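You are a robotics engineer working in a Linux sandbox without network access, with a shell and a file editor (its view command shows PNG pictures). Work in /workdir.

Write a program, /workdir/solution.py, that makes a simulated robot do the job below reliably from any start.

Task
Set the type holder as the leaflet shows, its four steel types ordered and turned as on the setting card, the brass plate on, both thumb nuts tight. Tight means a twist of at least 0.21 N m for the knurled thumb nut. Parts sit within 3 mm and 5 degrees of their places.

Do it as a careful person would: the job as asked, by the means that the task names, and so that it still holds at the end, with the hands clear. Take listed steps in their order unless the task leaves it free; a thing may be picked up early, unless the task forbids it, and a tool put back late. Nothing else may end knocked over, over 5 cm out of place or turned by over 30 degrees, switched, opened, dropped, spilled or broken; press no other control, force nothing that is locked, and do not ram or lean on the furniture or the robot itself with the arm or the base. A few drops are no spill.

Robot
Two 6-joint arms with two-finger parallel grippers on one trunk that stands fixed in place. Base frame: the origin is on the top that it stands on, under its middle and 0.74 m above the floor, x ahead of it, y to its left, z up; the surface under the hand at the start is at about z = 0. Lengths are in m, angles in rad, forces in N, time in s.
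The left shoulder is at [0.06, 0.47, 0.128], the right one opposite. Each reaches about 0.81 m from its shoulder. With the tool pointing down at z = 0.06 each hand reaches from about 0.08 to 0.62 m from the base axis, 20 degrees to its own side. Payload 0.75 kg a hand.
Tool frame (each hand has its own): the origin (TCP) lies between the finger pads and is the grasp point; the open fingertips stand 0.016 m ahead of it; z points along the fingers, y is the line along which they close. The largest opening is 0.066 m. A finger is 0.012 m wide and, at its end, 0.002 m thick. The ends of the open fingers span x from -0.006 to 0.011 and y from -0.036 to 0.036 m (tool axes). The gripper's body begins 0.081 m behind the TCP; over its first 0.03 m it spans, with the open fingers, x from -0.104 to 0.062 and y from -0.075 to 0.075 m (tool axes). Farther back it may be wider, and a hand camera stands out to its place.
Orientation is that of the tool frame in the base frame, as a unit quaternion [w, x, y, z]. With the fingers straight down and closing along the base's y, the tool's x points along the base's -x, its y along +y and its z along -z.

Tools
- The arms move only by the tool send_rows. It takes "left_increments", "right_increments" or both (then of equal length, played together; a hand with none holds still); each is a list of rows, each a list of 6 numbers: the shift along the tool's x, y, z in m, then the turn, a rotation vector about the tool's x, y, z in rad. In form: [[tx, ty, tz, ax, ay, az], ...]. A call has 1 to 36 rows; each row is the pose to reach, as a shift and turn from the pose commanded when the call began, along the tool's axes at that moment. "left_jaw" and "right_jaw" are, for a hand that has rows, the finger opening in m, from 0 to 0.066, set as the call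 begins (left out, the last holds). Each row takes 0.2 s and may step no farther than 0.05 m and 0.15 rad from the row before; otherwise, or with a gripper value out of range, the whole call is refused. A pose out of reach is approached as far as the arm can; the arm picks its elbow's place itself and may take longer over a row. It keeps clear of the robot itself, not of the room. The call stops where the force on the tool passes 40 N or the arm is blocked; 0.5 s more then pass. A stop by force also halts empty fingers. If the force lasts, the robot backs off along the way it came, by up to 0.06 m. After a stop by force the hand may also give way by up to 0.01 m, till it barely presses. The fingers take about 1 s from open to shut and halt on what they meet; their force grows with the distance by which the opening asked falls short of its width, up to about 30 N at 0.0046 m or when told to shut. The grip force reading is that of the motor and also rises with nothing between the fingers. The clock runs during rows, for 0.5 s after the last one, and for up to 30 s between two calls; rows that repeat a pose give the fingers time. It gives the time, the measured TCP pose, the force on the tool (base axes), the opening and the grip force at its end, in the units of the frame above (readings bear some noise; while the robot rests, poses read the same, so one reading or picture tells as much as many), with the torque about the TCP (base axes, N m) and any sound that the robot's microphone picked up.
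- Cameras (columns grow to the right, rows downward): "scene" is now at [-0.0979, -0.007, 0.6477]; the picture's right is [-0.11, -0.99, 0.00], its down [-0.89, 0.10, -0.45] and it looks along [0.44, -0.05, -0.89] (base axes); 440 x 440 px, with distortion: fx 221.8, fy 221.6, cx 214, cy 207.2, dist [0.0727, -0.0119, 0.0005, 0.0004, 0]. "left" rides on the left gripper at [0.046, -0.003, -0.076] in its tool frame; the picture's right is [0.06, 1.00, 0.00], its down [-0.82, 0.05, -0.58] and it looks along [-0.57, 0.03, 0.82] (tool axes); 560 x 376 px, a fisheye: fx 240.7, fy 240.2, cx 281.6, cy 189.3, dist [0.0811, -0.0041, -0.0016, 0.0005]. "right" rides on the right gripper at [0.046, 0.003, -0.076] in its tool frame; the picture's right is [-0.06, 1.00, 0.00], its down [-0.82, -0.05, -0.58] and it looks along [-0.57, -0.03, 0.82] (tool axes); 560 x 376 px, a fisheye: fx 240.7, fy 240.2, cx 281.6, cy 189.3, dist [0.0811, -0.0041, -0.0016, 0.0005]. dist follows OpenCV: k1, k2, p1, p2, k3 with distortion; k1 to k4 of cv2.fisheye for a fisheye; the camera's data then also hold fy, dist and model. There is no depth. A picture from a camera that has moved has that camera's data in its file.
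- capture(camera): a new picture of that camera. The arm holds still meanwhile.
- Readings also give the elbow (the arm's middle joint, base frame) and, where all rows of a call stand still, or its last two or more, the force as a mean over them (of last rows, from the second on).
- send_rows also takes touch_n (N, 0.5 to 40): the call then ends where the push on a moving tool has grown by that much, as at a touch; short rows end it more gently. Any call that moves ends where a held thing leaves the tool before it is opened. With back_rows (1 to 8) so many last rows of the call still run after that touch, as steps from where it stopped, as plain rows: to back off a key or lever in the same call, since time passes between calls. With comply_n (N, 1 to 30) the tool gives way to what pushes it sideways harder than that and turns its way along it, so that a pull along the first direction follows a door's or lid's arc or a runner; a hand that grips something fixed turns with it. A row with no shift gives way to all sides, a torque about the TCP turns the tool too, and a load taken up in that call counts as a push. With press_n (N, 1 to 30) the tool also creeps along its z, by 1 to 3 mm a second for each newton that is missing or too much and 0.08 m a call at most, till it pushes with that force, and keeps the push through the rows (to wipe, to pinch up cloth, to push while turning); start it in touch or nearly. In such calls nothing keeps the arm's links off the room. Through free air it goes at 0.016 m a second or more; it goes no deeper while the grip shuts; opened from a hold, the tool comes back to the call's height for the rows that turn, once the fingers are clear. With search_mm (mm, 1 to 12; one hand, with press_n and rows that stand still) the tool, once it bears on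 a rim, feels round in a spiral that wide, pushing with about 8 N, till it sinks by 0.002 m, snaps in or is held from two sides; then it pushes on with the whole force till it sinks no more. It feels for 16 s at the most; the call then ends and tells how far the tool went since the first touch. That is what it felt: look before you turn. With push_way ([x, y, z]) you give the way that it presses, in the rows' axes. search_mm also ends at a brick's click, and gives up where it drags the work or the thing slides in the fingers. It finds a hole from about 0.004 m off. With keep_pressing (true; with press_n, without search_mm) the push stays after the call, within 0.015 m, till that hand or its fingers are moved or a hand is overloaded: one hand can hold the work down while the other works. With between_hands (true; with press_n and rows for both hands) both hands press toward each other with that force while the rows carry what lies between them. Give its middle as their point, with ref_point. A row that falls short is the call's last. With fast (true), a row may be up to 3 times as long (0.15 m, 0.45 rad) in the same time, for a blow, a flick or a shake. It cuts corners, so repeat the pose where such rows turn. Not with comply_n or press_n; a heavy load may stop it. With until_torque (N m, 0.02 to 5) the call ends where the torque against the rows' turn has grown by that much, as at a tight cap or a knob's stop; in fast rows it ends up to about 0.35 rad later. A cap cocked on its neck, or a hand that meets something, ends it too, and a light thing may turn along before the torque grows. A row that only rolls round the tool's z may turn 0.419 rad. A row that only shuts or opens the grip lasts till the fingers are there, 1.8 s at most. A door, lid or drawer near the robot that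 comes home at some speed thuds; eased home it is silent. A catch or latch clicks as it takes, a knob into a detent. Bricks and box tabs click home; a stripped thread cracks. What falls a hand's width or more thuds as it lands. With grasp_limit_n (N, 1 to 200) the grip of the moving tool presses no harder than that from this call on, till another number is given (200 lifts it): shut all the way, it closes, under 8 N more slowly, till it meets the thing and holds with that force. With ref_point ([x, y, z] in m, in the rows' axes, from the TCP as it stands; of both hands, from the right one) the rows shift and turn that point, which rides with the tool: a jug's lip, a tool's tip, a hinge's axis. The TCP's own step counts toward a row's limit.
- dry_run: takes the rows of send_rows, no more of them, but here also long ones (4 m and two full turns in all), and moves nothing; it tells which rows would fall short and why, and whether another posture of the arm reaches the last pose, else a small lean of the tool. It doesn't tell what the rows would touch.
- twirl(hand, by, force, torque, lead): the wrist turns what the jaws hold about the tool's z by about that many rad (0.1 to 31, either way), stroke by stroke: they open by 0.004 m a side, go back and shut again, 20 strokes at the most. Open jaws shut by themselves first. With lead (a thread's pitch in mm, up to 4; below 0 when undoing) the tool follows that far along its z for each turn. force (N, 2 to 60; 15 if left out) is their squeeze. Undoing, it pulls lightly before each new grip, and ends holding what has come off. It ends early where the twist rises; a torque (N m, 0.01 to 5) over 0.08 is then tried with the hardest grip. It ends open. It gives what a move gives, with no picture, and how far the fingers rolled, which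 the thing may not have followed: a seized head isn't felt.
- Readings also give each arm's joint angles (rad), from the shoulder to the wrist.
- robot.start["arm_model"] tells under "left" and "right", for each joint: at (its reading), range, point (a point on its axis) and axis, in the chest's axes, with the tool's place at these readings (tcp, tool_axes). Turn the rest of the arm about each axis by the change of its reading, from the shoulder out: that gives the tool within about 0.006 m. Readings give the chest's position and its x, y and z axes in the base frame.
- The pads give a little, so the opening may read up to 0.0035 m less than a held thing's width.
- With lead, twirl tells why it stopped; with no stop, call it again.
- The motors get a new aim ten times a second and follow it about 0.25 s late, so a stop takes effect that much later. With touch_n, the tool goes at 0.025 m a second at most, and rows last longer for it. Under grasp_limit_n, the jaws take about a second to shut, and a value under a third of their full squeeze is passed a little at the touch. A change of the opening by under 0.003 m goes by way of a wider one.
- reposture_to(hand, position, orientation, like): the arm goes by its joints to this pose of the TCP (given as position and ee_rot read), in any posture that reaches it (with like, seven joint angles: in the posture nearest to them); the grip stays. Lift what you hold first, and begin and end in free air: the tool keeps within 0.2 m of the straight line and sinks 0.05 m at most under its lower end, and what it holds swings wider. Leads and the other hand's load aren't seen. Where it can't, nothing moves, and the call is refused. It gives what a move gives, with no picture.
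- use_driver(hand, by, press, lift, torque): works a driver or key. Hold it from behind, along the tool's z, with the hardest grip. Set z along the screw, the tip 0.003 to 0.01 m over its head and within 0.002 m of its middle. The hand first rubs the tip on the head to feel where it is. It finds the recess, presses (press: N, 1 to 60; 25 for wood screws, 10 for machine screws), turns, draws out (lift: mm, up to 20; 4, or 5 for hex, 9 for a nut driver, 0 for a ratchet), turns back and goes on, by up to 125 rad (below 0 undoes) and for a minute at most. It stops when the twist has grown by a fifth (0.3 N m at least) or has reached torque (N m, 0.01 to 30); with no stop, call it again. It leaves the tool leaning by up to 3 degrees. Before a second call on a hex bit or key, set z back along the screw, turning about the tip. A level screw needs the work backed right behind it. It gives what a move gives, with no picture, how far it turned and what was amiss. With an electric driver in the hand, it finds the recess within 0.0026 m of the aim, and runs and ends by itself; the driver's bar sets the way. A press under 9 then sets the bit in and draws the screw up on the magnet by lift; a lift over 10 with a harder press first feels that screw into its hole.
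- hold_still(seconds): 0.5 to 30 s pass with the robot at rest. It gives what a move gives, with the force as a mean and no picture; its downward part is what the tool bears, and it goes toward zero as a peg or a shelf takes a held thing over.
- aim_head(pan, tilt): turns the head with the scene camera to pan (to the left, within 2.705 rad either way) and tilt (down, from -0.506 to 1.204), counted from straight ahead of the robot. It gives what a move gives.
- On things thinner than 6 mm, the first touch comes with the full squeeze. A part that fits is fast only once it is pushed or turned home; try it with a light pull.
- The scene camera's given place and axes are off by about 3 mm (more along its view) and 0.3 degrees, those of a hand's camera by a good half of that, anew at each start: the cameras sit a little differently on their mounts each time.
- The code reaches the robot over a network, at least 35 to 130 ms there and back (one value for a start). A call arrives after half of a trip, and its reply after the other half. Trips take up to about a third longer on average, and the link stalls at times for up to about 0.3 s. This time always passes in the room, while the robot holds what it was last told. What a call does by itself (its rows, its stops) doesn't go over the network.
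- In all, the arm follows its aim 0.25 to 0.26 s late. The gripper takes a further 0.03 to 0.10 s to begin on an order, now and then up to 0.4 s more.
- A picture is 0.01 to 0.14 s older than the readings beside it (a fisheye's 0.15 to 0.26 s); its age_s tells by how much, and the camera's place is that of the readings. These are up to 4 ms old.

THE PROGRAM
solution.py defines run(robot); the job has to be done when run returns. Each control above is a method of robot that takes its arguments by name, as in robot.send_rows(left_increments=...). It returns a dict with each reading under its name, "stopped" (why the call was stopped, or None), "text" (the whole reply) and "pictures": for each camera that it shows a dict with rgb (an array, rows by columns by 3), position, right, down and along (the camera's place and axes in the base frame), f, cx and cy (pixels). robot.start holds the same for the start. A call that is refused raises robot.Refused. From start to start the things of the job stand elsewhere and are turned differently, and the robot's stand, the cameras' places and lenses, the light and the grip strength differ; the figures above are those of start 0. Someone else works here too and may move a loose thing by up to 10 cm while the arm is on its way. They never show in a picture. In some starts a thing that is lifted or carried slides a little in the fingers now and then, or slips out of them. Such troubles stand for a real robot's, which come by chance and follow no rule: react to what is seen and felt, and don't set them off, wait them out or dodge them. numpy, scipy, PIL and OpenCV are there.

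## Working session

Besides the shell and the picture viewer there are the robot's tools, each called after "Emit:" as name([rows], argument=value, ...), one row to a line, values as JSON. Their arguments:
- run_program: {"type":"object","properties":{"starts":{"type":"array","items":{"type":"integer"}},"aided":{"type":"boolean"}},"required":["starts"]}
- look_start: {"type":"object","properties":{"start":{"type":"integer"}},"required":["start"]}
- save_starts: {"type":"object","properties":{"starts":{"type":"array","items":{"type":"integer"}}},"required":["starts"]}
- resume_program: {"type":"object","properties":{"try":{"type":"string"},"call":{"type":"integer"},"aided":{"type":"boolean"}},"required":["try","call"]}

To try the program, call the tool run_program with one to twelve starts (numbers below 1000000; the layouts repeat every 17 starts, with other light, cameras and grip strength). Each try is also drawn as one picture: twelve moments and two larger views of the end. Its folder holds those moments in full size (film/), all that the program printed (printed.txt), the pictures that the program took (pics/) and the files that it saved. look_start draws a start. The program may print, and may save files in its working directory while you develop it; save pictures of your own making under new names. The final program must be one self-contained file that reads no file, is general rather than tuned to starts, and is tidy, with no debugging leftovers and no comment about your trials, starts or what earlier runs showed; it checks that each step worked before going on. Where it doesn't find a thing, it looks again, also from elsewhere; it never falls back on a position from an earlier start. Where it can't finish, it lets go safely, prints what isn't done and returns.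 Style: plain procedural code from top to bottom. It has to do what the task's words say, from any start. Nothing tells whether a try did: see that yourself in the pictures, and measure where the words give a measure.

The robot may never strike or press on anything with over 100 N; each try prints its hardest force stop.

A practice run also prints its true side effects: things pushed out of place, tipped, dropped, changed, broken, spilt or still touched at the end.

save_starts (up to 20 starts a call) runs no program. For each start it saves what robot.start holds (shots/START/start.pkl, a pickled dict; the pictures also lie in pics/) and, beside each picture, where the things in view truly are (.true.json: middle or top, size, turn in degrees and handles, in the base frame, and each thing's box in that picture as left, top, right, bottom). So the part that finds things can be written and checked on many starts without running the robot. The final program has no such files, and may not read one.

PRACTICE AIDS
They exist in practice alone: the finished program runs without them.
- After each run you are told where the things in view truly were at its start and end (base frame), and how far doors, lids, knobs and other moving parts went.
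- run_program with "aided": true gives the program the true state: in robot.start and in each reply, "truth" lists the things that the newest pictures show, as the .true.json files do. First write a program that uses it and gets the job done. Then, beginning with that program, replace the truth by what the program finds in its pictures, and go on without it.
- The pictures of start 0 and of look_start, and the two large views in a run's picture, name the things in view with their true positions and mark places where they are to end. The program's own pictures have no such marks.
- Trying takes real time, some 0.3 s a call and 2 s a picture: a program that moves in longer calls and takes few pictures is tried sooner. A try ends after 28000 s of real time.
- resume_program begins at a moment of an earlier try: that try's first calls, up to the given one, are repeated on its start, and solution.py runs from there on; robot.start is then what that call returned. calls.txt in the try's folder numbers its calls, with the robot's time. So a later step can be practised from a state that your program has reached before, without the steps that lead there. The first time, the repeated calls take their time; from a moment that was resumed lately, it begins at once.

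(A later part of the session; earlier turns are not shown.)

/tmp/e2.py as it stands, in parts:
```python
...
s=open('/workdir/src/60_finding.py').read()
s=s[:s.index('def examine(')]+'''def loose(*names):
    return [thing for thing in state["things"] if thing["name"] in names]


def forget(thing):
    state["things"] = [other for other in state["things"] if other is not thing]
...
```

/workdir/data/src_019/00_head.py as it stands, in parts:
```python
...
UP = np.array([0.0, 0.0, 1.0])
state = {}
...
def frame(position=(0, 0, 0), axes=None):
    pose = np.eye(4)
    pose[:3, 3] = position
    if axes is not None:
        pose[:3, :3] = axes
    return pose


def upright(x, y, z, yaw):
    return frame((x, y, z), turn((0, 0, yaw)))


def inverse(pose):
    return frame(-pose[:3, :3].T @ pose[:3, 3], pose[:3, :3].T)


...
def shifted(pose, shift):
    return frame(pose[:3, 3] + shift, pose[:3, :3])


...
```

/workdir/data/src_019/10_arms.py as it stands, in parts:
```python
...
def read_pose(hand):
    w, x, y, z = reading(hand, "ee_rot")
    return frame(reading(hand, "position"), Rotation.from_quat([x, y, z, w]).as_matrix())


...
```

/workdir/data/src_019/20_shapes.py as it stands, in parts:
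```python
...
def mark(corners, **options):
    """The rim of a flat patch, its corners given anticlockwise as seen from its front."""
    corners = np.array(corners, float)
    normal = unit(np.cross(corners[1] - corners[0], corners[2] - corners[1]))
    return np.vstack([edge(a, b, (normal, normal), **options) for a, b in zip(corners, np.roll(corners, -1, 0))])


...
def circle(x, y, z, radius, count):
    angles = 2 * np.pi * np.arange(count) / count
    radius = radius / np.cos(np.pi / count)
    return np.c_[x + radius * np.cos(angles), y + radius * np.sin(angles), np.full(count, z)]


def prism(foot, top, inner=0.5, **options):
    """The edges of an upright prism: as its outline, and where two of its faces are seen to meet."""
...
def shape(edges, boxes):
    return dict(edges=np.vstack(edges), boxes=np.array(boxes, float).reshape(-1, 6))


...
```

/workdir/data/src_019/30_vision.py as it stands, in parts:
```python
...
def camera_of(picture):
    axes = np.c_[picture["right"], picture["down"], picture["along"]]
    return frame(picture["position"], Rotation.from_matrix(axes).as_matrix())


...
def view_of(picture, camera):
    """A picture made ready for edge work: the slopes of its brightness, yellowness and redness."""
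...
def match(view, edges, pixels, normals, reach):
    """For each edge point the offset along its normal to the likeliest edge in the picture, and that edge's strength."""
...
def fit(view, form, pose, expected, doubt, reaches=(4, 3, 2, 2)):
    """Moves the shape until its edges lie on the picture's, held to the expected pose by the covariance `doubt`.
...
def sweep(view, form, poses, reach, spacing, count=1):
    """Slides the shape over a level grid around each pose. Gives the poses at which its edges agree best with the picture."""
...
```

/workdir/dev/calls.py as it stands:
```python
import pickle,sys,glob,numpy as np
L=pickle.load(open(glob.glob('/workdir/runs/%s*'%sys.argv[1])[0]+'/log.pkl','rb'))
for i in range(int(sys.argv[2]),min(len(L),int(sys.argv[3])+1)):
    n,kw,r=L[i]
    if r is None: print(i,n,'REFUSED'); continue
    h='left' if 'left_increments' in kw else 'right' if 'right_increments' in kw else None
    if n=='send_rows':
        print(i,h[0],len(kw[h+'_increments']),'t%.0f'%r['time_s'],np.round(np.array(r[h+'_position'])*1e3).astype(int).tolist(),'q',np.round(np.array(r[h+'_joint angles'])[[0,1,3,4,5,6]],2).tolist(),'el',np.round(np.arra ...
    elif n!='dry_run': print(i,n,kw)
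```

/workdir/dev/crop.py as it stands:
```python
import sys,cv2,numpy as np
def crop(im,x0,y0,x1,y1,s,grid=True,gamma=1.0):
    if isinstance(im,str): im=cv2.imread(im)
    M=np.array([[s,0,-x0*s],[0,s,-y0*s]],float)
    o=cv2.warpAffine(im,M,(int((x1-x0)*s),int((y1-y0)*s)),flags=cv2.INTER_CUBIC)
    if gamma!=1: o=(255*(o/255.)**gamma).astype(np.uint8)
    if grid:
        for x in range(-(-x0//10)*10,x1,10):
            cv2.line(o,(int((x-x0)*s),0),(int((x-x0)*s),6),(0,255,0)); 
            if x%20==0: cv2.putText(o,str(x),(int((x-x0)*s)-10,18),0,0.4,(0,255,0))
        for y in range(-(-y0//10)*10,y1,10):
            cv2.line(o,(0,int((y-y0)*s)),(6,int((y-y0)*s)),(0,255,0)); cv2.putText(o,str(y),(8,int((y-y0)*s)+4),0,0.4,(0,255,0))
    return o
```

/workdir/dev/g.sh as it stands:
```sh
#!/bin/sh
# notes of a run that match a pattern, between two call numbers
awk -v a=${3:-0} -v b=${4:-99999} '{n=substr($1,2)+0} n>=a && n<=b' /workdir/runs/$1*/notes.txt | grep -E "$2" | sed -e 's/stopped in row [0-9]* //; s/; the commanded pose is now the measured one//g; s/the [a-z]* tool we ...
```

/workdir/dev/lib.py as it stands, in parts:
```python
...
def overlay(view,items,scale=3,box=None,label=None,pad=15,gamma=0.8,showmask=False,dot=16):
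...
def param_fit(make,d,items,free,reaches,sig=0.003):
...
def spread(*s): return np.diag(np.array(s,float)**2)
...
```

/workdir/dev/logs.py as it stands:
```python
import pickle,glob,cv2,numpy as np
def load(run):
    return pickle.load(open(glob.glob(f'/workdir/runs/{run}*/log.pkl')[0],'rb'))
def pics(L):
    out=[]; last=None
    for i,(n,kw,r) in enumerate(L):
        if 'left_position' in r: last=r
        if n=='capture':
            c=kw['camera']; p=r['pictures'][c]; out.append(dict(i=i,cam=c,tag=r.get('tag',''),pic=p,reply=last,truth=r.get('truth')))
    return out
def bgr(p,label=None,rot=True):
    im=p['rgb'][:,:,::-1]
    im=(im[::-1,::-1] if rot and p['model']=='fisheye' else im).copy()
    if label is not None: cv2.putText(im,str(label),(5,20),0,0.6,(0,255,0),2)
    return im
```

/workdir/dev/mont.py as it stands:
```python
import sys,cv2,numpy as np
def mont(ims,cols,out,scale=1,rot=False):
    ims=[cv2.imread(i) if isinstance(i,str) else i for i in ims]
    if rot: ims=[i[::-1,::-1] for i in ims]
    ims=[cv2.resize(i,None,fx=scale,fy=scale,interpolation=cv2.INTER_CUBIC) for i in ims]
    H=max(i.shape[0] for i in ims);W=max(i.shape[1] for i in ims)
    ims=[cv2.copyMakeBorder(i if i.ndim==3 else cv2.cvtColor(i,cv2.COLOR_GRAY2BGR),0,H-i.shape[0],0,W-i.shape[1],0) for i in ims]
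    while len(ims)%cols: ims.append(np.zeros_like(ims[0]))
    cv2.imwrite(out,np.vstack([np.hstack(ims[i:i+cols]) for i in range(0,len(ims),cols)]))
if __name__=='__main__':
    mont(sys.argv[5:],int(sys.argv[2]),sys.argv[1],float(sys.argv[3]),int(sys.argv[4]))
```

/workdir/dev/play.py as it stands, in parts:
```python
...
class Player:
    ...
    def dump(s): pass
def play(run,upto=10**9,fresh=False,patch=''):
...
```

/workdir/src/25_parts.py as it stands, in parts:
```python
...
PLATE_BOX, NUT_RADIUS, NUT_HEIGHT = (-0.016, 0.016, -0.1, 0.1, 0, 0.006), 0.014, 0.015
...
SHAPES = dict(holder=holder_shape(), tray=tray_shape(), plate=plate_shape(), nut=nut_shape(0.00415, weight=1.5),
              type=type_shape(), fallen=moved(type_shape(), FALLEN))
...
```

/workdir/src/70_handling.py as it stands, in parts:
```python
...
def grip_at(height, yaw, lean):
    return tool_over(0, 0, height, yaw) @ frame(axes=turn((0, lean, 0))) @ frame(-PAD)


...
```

View /workdir/v/a.png

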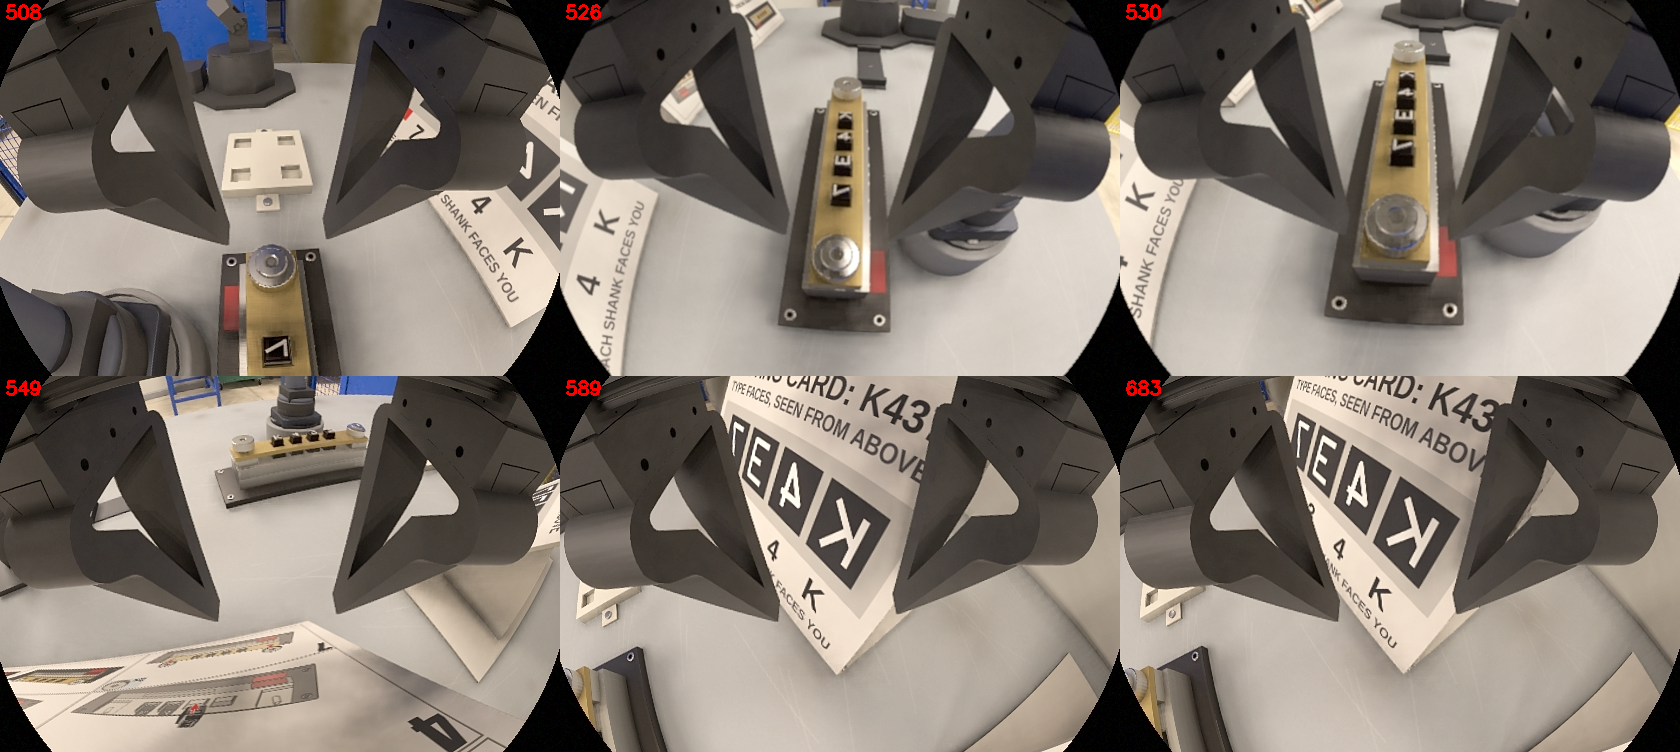

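```bash
cd /workdir; dev/g.sh 021_start107 'spot' 658 659; python3 dev/calls.py 021_start110 232 242 e;  dev/g.sh 021_start110 '.' 215 245 | grep -v "dry run"; python3 - <<'E'
import pickle,cv2,sys,numpy as np
sys.path.insert(0,'/workdir/dev')
from mont import mont
L=pickle.load(open('/workdir/runs/021_start107/log.pkl','rb'))
ims=[L[i][2]['pictures']['scene']['rgb'][:,:,::-1] for i in (652,658)]
L=pickle.load(open('/workdir/runs/021_start107/log.pkl','rb'))
ims+=[cv2.resize(L[i][2]['pictures']['right']['rgb'][::-1,::-1,::-1][150:330,190:370],(440,440),interpolation=cv2.INTER_CUBIC) for i in (465,480,485)]
mont(ims,3,'/workdir/v/a.png')
E
```

```text
#658 spot [527.1 577.4 0. ] fallen 0.42 True
232 l 2 t307 [142, 344, 44] q [0.69, -0.03, 2.44, 0.23, 1.32, 0.25] el [99, 438, 428] F [0, 0, 2] w25.0  
233 l 3 t308 [142, 345, 16] q [0.69, 0.06, 2.47, 0.24, 1.21, 0.23] el [119, 419, 425] F [1, -1, 5] w25.0  
234 l 2 t309 [142, 345, 16] q [0.68, 0.07, 2.47, 0.25, 1.21, 0.21] el [123, 420, 425] F [2, 2, 18] w25.1  
235 l 2 t310 [142, 345, 16] q [0.68, 0.07, 2.47, 0.25, 1.21, 0.21] el [123, 420, 425] F [1, 2, 19] w25.0  
236 capture {'camera': 'left'}
237 l 2 t311 [142, 344, 16] q [0.68, 0.06, 2.47, 0.25, 1.21, 0.22] el [121, 420, 422] F [6, 3, 30] w24.5  
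238 l 2 t312 [142, 345, 16] q [0.68, 0.06, 2.47, 0.25, 1.21, 0.22] el [121, 420, 422] F [4, 0, 3] w24.9 in row 2 (left hand): the force on the tool passed its limit at 42  
239 l 2 t314 [142, 345, 16] q [0.68, 0.06, 2.47, 0.25, 1.21, 0.22] el [118, 422, 424] F [0, 0, 6] w24.9  
240 l 2 t314 [142, 345, 16] q [0.68, 0.06, 2.47, 0.25, 1.2, 0.21] el [120, 420, 424] F [-3, 4, 12] w24.6  
241 l 2 t316 [142, 344, 16] q [0.68, 0.06, 2.47, 0.25, 1.2, 0.22] el [120, 420, 424] F [-7, 7, 28] w24.2  
242 l 2 t317 [142, 342, 15] q [0.69, 0.06, 2.47, 0.26, 1.19, 0.22] el [120, 420, 424] F [-6, 3, 23] w17.4  
#227 take fallen left direct 0.69 lean 0.65 [132.1 350.1 0. ] [279. 60. 20.] 18.00
#231 locate fallen [-0.5 -2.2 -0.5 -0.1 -0.2 2.6] 0.51
#236 locate fallen [-0.1 -0. -1.9 0. -0.3 0.7] 0.50
#242 shut fallen left [1.8 -0.1 -3.2 0.2 0.3 0.5] 17.40 33.00
#244 in hand [1.7 -0.3 0.5 -0. -8.8 -0.1] 0.66 width 17.30
```

View /workdir/v/a.png

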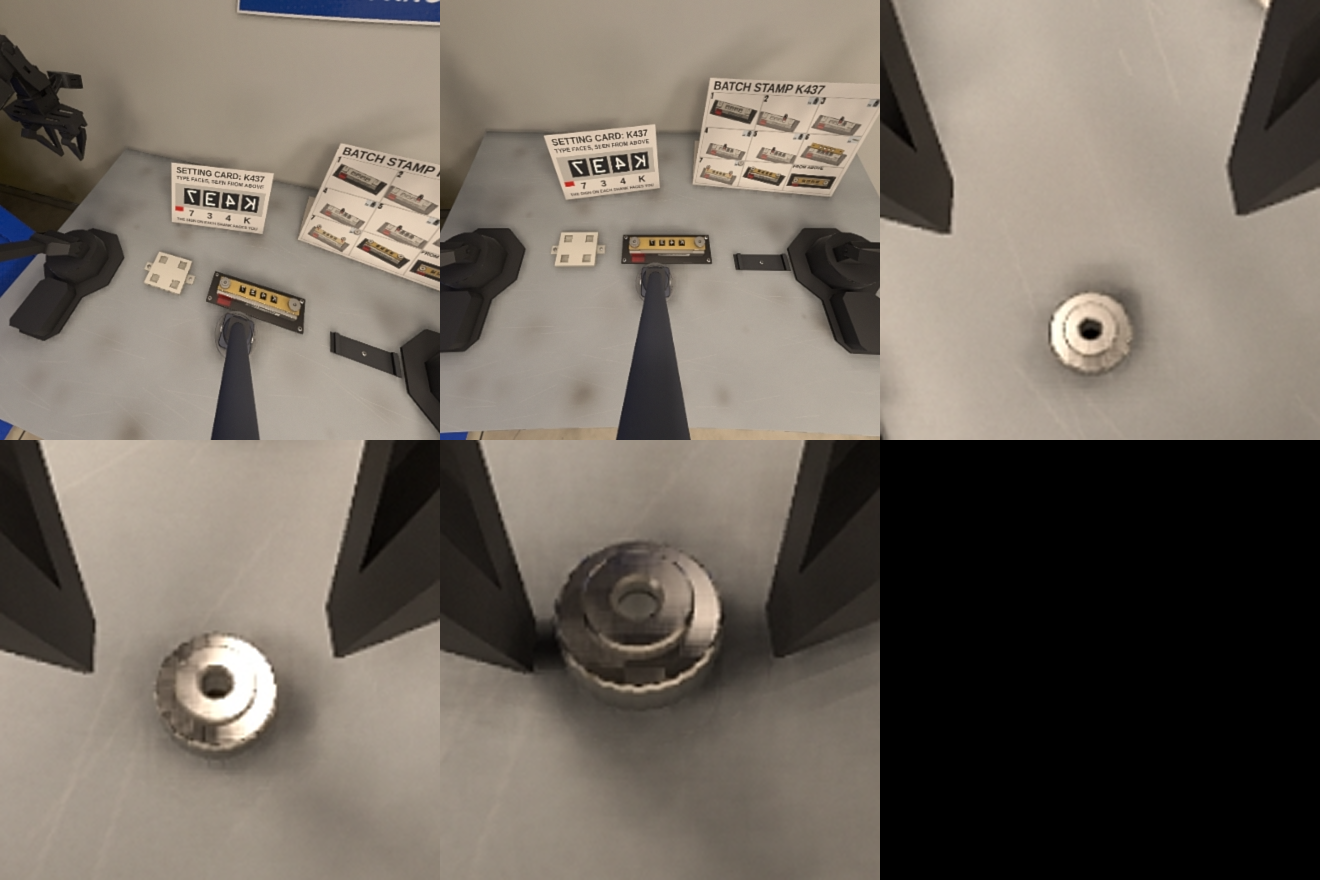

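```bash
cd /workdir; for r in 021_start103 021_start104; do n=$(grep "did not close" runs/$r/notes.txt | head -1 | sed 's/#\([0-9]*\).*/\1/'); python3 dev/calls.py $r $((n-7)) $((n+1)); done; dev/g.sh 021_start101 'take 4|off|press|seen after|TROUBLE|in hand|put down' 100 215 150
```

```text
568 r 35 t845 [243, 61, 82] q [1.23, 0.79, 0.83, 0.03, 1.49, 0.02] el  F [-4, -12, 0] w27.1  
569 r 34 t853 [243, 61, 82] q [1.23, 0.79, 0.83, 0.03, 1.49, 2.7] el  F [1, 2, 3] w26.9  
570 r 2 t854 [243, 62, 82] q [1.23, 0.79, 0.83, 0.03, 1.48, 2.7] el  F [0, -5, 0] w45.8  
571 r 2 t855 [236, 66, 89] q [1.24, 0.79, 0.81, 0.02, 1.5, 2.71] el  F [0, -1, -4] w45.8  
572 r 19 t859 [236, 68, 94] q [1.25, 0.79, 0.79, 0.02, 1.5, -2.69] el  F [2, 9, 0] w45.8  
573 r 2 t860 [241, 62, 84] q [1.23, 0.78, 0.85, 0.03, 1.47, -2.75] el  F [2, 5, 2] w45.8  
574 r 2 t861 [238, 62, 74] q [1.24, 0.79, 0.86, 0.02, 1.46, -2.74] el  F [0, -3, 0] w45.8  
575 r 2 t867 [238, 62, 74] q [1.24, 0.79, 0.86, 0.02, 1.46, -2.74] el  F [2, 4, 6] w35.0  
576 r 2 t868 [236, 63, 73] q [1.24, 0.79, 0.86, 0.02, 1.46, -2.74] el  F [-2, 0, 2] w49.1  
376 r 35 t486 [249, 36, 74] q [1.23, 0.74, 0.96, -0.06, 1.46, 0.0] el  F [0, -5, 1] w26.9  
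377 r 34 t494 [249, 35, 73] q [1.23, 0.74, 0.96, -0.06, 1.47, 2.7] el  F [1, -1, 1] w26.8  
378 r 2 t495 [249, 36, 73] q [1.23, 0.74, 0.96, -0.06, 1.46, 2.7] el  F [0, 0, 1] w45.5  
379 r 3 t496 [240, 40, 83] q [1.25, 0.73, 0.94, -0.06, 1.49, 2.71] el  F [1, 1, -3] w45.5  
380 r 19 t501 [239, 42, 90] q [1.25, 0.72, 0.93, -0.06, 1.49, -2.68] el  F [0, 5, -1] w45.8  
381 r 3 t502 [238, 41, 89] q [1.26, 0.72, 0.94, -0.06, 1.48, -2.78] el  F [-2, 3, 14] w45.3  
382 r 2 t503 [240, 42, 89] q [1.26, 0.72, 0.94, -0.07, 1.47, -2.77] el  F [-4, -4, 23] w45.5  
383 r 2 t505 [244, 44, 90] q [1.25, 0.72, 0.94, -0.07, 1.46, -2.77] el  F [-1, 3, 24] w0.0  
384 r 2 t506 [248, 42, 90] q [1.24, 0.72, 0.95, -0.07, 1.46, -2.77] el  F [0, 2, 24] w12.9  
#112 in hand [0.2 1. -0.1 0.1 -0.2 0. ] 0.68 width 17.10
#117 in hand [-0.1 -0.1 -0.9 -1. 0. -0. ] 0.68 width 17.10
#121 in hand [-0.1 0.4 0.9 1.7 0.2 0. ] 0.62 width 17.10
#121 off [-1.5 -0.1 23.2 1.6 -0.1 -0.2]
#126 press 6 {'search_mm': 4} (right hand): SANK ['went: [0.0001, 0.0017, -0.0157]'] [-0.4, -0.9, 2.8]
#127 in hand [-0.1 -0.1 0.9 0.1 0. -0. ] 0.58 width 17.10
#127 seen after [0. 4.2 1.6 2.4 -0.2 0.1]
#132 in hand [-0. -2.1 -0.2 -4.1 0. 0. ] 0.62 width 17.10
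#132 off [-0.3 -2.8 20.9 -4.2 -0.1 -0.2]
#137 press 6 {'search_mm': 4} None ['went: [-0.0001, 0.0007, -0.0004]'] [-1.6, 1.1, 4.8]
#138 in hand [-0.1 1.8 0.5 2.9 -0. 0. ] 0.66 width 17.10
#138 seen after [0.2 4.2 1.4 2.8 0. -1.5]
#143 in hand [0.3 -1.2 0.3 -1.9 -0.4 0.2] 0.61 width 17.10
#143 off [-1. -0.9 24.6 -1.9 0.1 0. ]
#149 in hand [-0.2 1.3 0. 2.3 0.1 -0. ] 0.64 width 17.10
#149 seen after [-0.2 4.1 1.7 3. 0.1 -0. ]
#154 in hand [0.5 -1.3 -0.7 -3. -0.4 0.1] 0.64 width 17.10
#154 off [0.1 -1.1 22.6 -2.9 -0.3 -0.2]
#159 press 6 {'search_mm': 4} None ['went: [0.0005, 0.0006, 0.0]'] [-0.3, 0.8, 4.7]
#160 in hand [-0.1 1.4 0.6 3.2 -0.1 -0. ] 0.64 width 17.10
#160 seen after [0.4 4.2 1.4 3.3 -0.3 -0.6]
#164 in hand [0.2 -1.4 -0.6 -3.1 -0.2 0.1] 0.67 width 17.10
#164 off [0.1 -0.5 23.8 -3. -0.3 0.4]
#168 press 6 {'search_mm': 4} (right hand): SANK ['went: [-0.0007, 0.0015, -0.0159]'] [-0.1, 1.6, 3.2]
#169 in hand [-0.1 0.9 0.8 2.2 -0. -0.1] 0.63 width 17.10
#169 seen after [0.1 4.1 1.8 4.7 -0.9 0. ]
#170 TROUBLE the 4 does not go in
#177 in hand [-0.1 -1.4 -0.2 -2.7 0.1 -0.1] 0.67 width 17.10
#179 press 2 {} None [] [2.9, 5.9, 4.4]
#179 put down [-0.3 0.9 1.3 0.8 0.2 0. ]
#195 take 4 left direct 0.47 lean 0.00 [306.8 11.3 0. ] [203.4 6.5 24. ] 18.00
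#209 in hand [-0. 0.1 0.3 -0.1 -0.1 0. ] 0.71 width 17.20
#214 in hand [-0. -0. -1.4 1.1 -0.1 -0. ] 0.57 width 17.20
```

```bash
cd /workdir; dev/g.sh 021_start104 'holder|stroke|rolls|seated|seen after|off' 345 400 150; python3 dev/calls.py 021_start104 360 377 | cut -c1-120; cat > /tmp/c.py <<'E'
import pickle,glob,numpy as np,re,sys
for d in sorted(glob.glob('/workdir/runs/%s*'%sys.argv[1])):
    N=open(d+'/notes.txt').read().split('\n'); o=''
    for l in N:
        if ' rolls ' in l: o+='\n   '+l.split()[2][0]+':'
        m=re.match(r'#(\d+) stroke \S+ \S+ \[(.*?)\].*None',l)
        if m: o+=' (%.0f %.0f %.0f)'%tuple(map(float,m[2].split()))
    print(d[-3:],o)
E
python3 /tmp/c.py 021_start10[0-6]
```

```text
#346 holder [0.1 0.5 0.5 0.1 -0. 0. ] 0.71
#346 off [-0.7 0.3 16.7 0.1 0.1 0.1]
#352 holder [0.2 -0.5 -0.5 -0.1 0. -0. ] 0.70
#352 seen after [0.5 -1.2 -0.6 0.4 -0.1 -0.2]
#355 holder [-0.4 1.1 0.2 0.1 -0. 0.1] 0.77
#355 seated nut [0.3 -0.1 2. 0. 0. 0. ] 0.52
#361 rolls right -2.70 2.70
#364 holder [-3.8 -1.6 -1.2 -0.5 -0.2 0.3] 0.56
#369 stroke 2.69 0.11 [-0.1 0.1 -1.4] [1.8, 0.1, 2.2] None
#377 stroke 2.69 0.10 [0.6 0. -1. ] [0.9, -1.1, 1.3] None
#394 rolls left -2.70 2.70
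#397 holder [0.5 3.8 0.7 0.1 -0.9 0.1] 0.74
362 r 9 t447 [250, 37, 116] q [1.24, 0.72, 0.84, -0.06, 1.59, -2.68] el  F [1, 5, 0] w46.5  
363 r 4 t448 [249, 38, 89] q [1.24, 0.73, 0.92, -0.06, 1.5, -2.79] el  F [0, 3, 2] w46.5  
364 capture {'camera': 'right'}
365 r 2 t450 [247, 38, 79] q [1.24, 0.73, 0.95, -0.07, 1.47, -2.77] el  F [1, 0, 1] w46.5  
366 r 2 t451 [245, 38, 77] q [1.25, 0.73, 0.96, -0.07, 1.46, -2.76] el  F [2, 2, 2] w46.5  
367 r 2 t452 [249, 36, 76] q [1.24, 0.73, 0.96, -0.07, 1.46, -2.76] el  F [3, 4, 7] w27.0  
368 r 35 t461 [249, 35, 75] q [1.24, 0.73, 0.96, -0.07, 1.47, -0.0] el  F [1, -4, 1] w26.9  
369 r 34 t468 [249, 36, 75] q [1.24, 0.74, 0.96, -0.07, 1.46, 2.69] el  F [2, 0, 2] w26.7  
370 r 2 t470 [244, 38, 74] q [1.25, 0.74, 0.96, -0.06, 1.47, 2.7] el  F [2, 2, 0] w45.6  
371 r 2 t471 [244, 39, 84] q [1.25, 0.73, 0.93, -0.06, 1.49, 2.7] el  F [1, 2, -4] w45.6  
372 r 18 t475 [246, 41, 89] q [1.24, 0.73, 0.92, -0.06, 1.49, -2.69] el  F [3, 9, 1] w45.6  
373 r 3 t476 [246, 37, 78] q [1.25, 0.73, 0.95, -0.07, 1.47, -2.78] el  F [0, -2, 1] w45.6  
374 r 2 t477 [243, 38, 74] q [1.25, 0.73, 0.96, -0.06, 1.46, -2.77] el  F [0, 1, 2] w45.6  
375 r 2 t479 [249, 35, 74] q [1.23, 0.73, 0.96, -0.06, 1.46, -2.77] el  F [-1, -7, 1] w27.1  
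376 r 35 t486 [249, 36, 74] q [1.23, 0.74, 0.96, -0.06, 1.46, 0.0] el  F [0, -5, 1] w26.9  
377 r 34 t494 [249, 35, 73] q [1.23, 0.74, 0.96, -0.06, 1.47, 2.7] el  F [1, -1, 1] w26.8  
100 
   r: (2 -0 -1) (2 -0 -1) (3 0 -1) (3 1 -0) (2 1 0) (3 1 -1) (2 2 -0)
   l: (-1 -0 -0) (1 0 -1) (-0 -0 -0) (1 1 -0) (-0 -0 -0) (0 -1 -0) (0 0 -0)
101 
   r: (-0 0 -1) (1 -0 -1) (-1 -0 -1) (-1 1 -1) (0 1 -1) (1 -0 -1) (0 0 -0)
   l: (-0 -0 -1) (-1 -0 -1) (0 0 -1) (-1 -1 -1) (-0 -0 -0) (-1 -1 -1) (-0 -0 -1)
102 
   r: (0 -0 -1) (-0 -0 -1) (-0 0 -1) (1 -0 -1) (-0 -0 -1) (-1 0 -2) (-0 0 -0)
   r: (-2 1 -1) (-2 1 -1) (-0 0 -1) (-0 0 -0) (-2 0 -1) (-2 1 -1) (-0 -0 -0)
   l:
103 
   r: (3 -1 -1) (1 -0 -1) (1 -0 -1) (2 -1 -1) (2 -1 -1) (1 -1 -1) (2 -1 -1)
   r: (1 -0 -0) (2 -1 -0) (-1 1 -0) (0 0 -1)
   l: (-0 -1 -1) (-1 -2 -1) (-1 0 -1)
104 
   r: (-0 0 -1) (1 0 -1)
   l: (-1 -0 -1) (-1 -1 -1) (-1 -1 -1) (-0 -2 -1) (-0 -2 -0)
   l: (0 -2 -1) (0 -2 0) (-0 -2 -1) (-3 -3 1) (-0 -2 0) (0 -2 -0) (0 -1 -0)
105 
   l: (2 0 -1) (0 0 -2) (2 1 -2) (3 -0 -2) (2 0 -0) (1 0 -1) (0 2 -2)
   l: (1 1 -2) (2 0 -0) (3 0 -1) (1 0 -0) (1 -0 -0) (2 1 -0) (1 1 -0)
   l:
106 
   r: (2 -1 -1) (0 -0 -0) (1 -0 -1) (2 -1 -1) (1 -1 1) (1 -0 -1) (1 1 -1)
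   l: (-1 -1 -1) (0 -0 -1) (-0 -0 -0) (-0 -2 -0) (-1 -0 -0) (1 1 -0) (-0 -0 -0)
```

```bash
cd /workdir; cat > /tmp/o1.py <<'E'
exec(open('/workdir/dev/play.py').read())
import pickle
play('021_start107',531)
out_=[]
for i in range(440,532):
    ss=[s for s in S if s['i']==i and len(s['form']['boxes'])==3 and abs(s['form']['boxes'][0,1]-0.0122)<1e-6]
    if ss: out_.append(max(ss,key=lambda s:s['score'])); print(i,round(out_[-1]['score'],2))
pickle.dump(out_,open('/workdir/data/over107.pkl','wb'))
mont([overlay(s['view'],[(s['form'],s['pose'])],4,42,'%d %.2f'%(s['i'],s['score']),dot=0) for s in out_[:12]],4,'/workdir/v/a.png')
E
python3 /tmp/o1.py | tr '\n' ';'
```

```text
Trouble: the right arm was stopped on its way (stopped in row 11 (right hand): the held thing left the tool; the commanded pose is now the measured one).;Trouble: the nut does not sit in its place.;Trouble: the nut is not where it was.;end;444 0.54;449 0.54;454 0.79;461 0.68;465 0.64;480 0.58;485 0.64;490 0.56;495 0.65;499 0.69;505 0.66;508 0.39;526 0.44;530 0.3;
```

View /workdir/v/a.png

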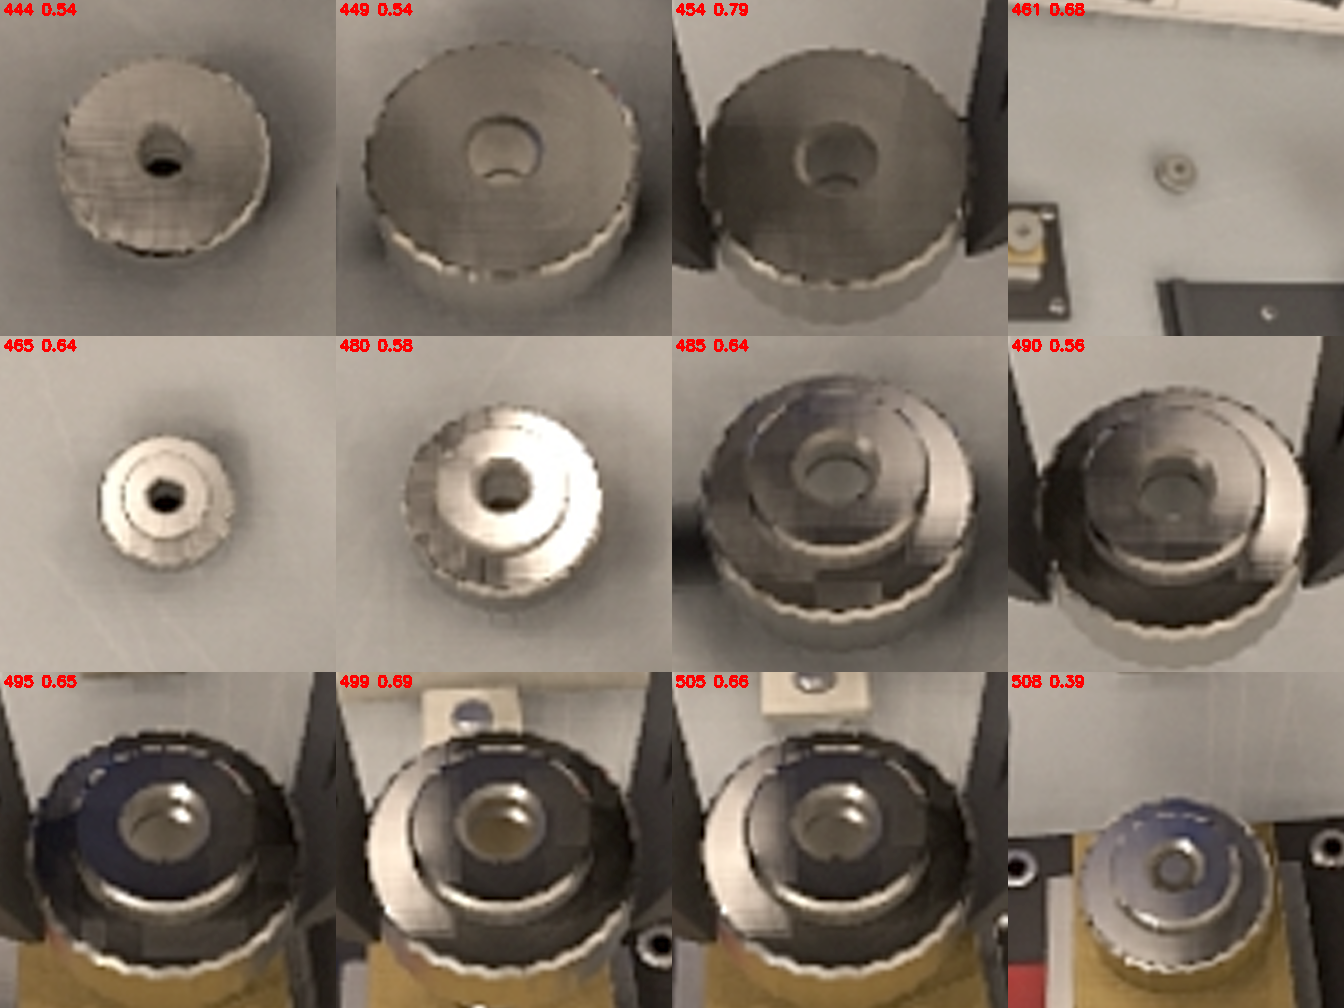

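```bash
cd /workdir; cat > /tmp/o2.py <<'E'
exec(open('/workdir/dev/lib.py').read())
import pickle
D=[s for s in pickle.load(open('/workdir/data/over107.pkl','rb')) if s['i'] in (465,480,485,490,495,499,505)]
def make(d):
    edges = [prism(circle(0, 0, d['z0'], d['R'], 24), d['z1'], inner=0, weight=0.5,spacing=0.01), mark(circle(0, 0, d['z1'], d['R2'], 36),spacing=0.01),
             mark(circle(0, 0, NUT_HEIGHT, d['r'], 24),spacing=0.01), mark(circle(0, 0, NUT_HEIGHT, d['h'], 16),spacing=0.01)]
    return shape(edges, [(-x, x, -y, y, 0, d['z1']-0.0005) for x, y in ((0.0122, 0.0047), (0.0093, 0.0093), (0.0047, 0.0122))]+[(-0.0058,0.0058,-0.0058,0.0058,0,0.015)])
d=dict(z0=0.0005,R=0.01375,z1=0.0117,R2=0.0133,r=0.0087,h=0.00415)
items=[]
for s in D:
    v=view_of(s['view'],s['view']['camera']); v['mask']=s['view']['mask']
    items.append([v,s['pose'],s['pose'],spread(.003,.003,.002,.05,.05,.01)])
for it in items:
    it[1]=max((fit(it[0],make(d),it[1]@frame((x,y,0)),it[2],it[3]) for x in (-.002,0,.002) for y in (-.002,0,.002)),key=lambda r:r[1])[0]
for k in range(2): d=param_fit(make,d,items,['z1','R2','r','h'],(3,3,2,2))
mont([overlay(it[0],[(make(d),it[1])],4,42,'',dot=16) for it in items],4,'/workdir/v/a.png')
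E
python3 /tmp/o2.py
```

```text
score 0.671 {'z1': 11.11, 'R2': 13.74, 'r': 8.82, 'h': 4.06}
score 0.689 {'z1': 11.04, 'R2': 13.76, 'r': 8.9, 'h': 4.1}
```

View /workdir/v/a.png

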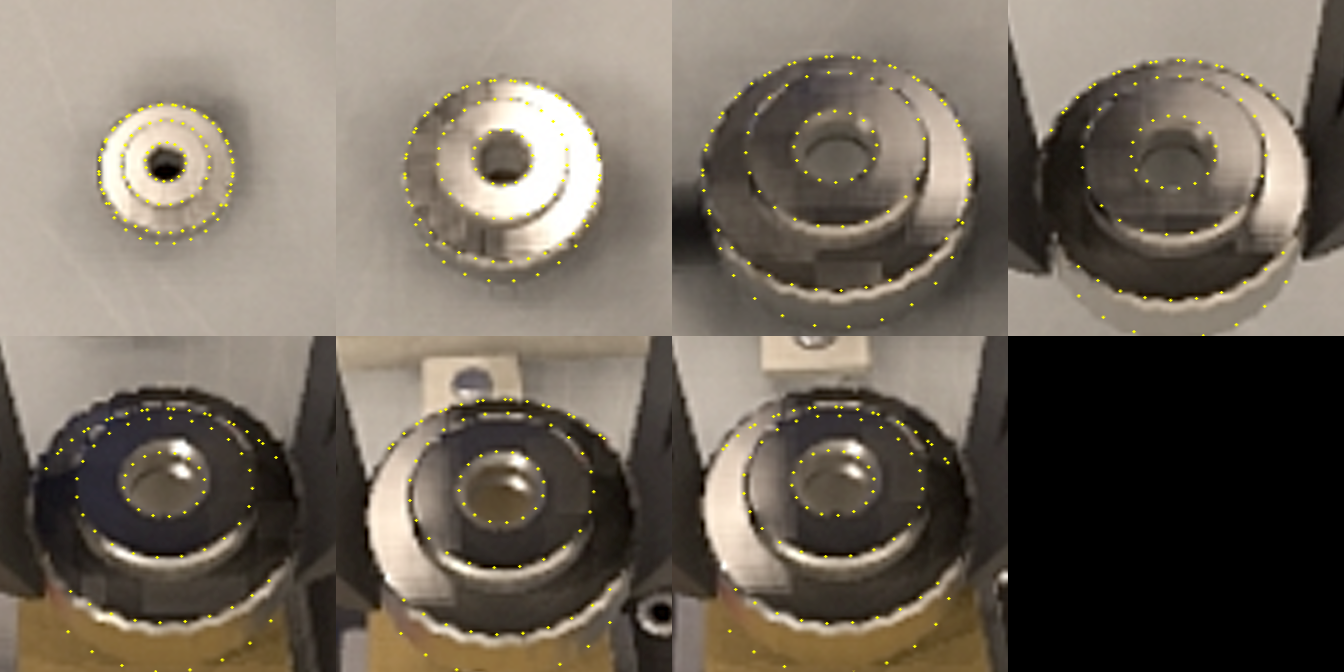

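```bash
cd /workdir; cat > /tmp/o3.py <<'E'
exec(open('/workdir/dev/lib.py').read())
import pickle,glob,re
out=[]
for d in sorted(glob.glob('/workdir/runs/0[12][189]_*')):
    try: N=open(d+'/notes.txt').read().split('\n'); L=pickle.load(open(d+'/log.pkl','rb'))
    except: continue
    k=0
    for l in N:
        m=re.match(r'#(\d+) take nut (\w+) \w+ \S+ lean (\S+)',l)
        if m: hand,lean,k=m[2],float(m[3]),0
        m=re.match(r'#(\d+) locate nut',l)
        if m and lean==0:
            r=L[int(m[1])][2]; pic=r['pictures'][hand]; s0=L[0][2]; state['reply']=s0
            mount=inverse(read_pose(hand))@camera_of(s0['pictures'][hand])
            cam=shifted(grip_at(0.008,0,0),(0.04 if k==0 else 0)*UP)@mount
            v=view_of(pic,cam); st=sweep(v,SHAPES['nut'],[upright(0,0,z,0) for z in (-0.004,0,0.004)],0.02 if k==0 else 0.008,0.0015,3)
            p,sc,_=max((fit(v,SHAPES['nut'],p,p,spread(.02,.02,.003,.02,.02,.01)) for p in st),key=lambda r:r[1])
            out.append((d[-12:],int(m[1]),k,pic,cam,p,sc)); k+=1
pickle.dump(out,open('/workdir/data/nut_close.pkl','wb')); print(len(out))
E
python3 /tmp/o3.py; cat > /tmp/o4.py <<'E'
exec(open('/workdir/dev/lib.py').read())
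import pickle
D=pickle.load(open('/workdir/data/nut_close.pkl','rb'))
ring=shape([mark(circle(0,0,NUT_HEIGHT,0.0089,32))],[])
R=[]
for d,i,k,pic,cam,p,sc in D:
    v=view_of(pic,cam)
    s=max(fit(v,ring,p@frame((x,y,0)),p,spread(.0015,.0015,.001,.001,.001,.001),(3,2))[1] for x,y in ((0,0),(.002,0),(-.002,0),(0,.002),(0,-.002)))
    R.append((round(s,2),d[-3:],i,k,round(sc,2)))
R.sort(); print([r for r in R if r[3]==0][-8:]); print([r for r in R if r[3]==1][-8:]); print(sorted(r[4] for r in R)[:10])
E
python3 /tmp/o4.py | sed 's/np.float64//g'
```

```text
130
[((0.26), '105', 437, 0, (0.61)), ((0.26), 't35', 293, 0, (0.67)), ((0.26), 't38', 490, 0, (0.68)), ((0.33), 't37', 401, 0, (0.63)), ((0.34), 't44', 407, 0, (0.56)), ((0.4), '104', 318, 0, (0.77)), ((0.64), '107', 480, 0, (0.58)), ((0.79), '107', 526, 0, (0.5))]
[((0.17), 't36', 274, 1, (0.73)), ((0.18), 't35', 297, 1, (0.62)), ((0.2), 't56', 291, 1, (0.68)), ((0.21), '105', 441, 1, (0.76)), ((0.23), '104', 322, 1, (0.66)), ((0.23), 't43', 506, 1, (0.73)), ((0.39), '107', 530, 1, (0.4)), ((0.64), '107', 485, 1, (0.64))]
[(0.08), (0.14), (0.4), (0.42), (0.45), (0.49), (0.49), (0.5), (0.51), (0.52)]
```

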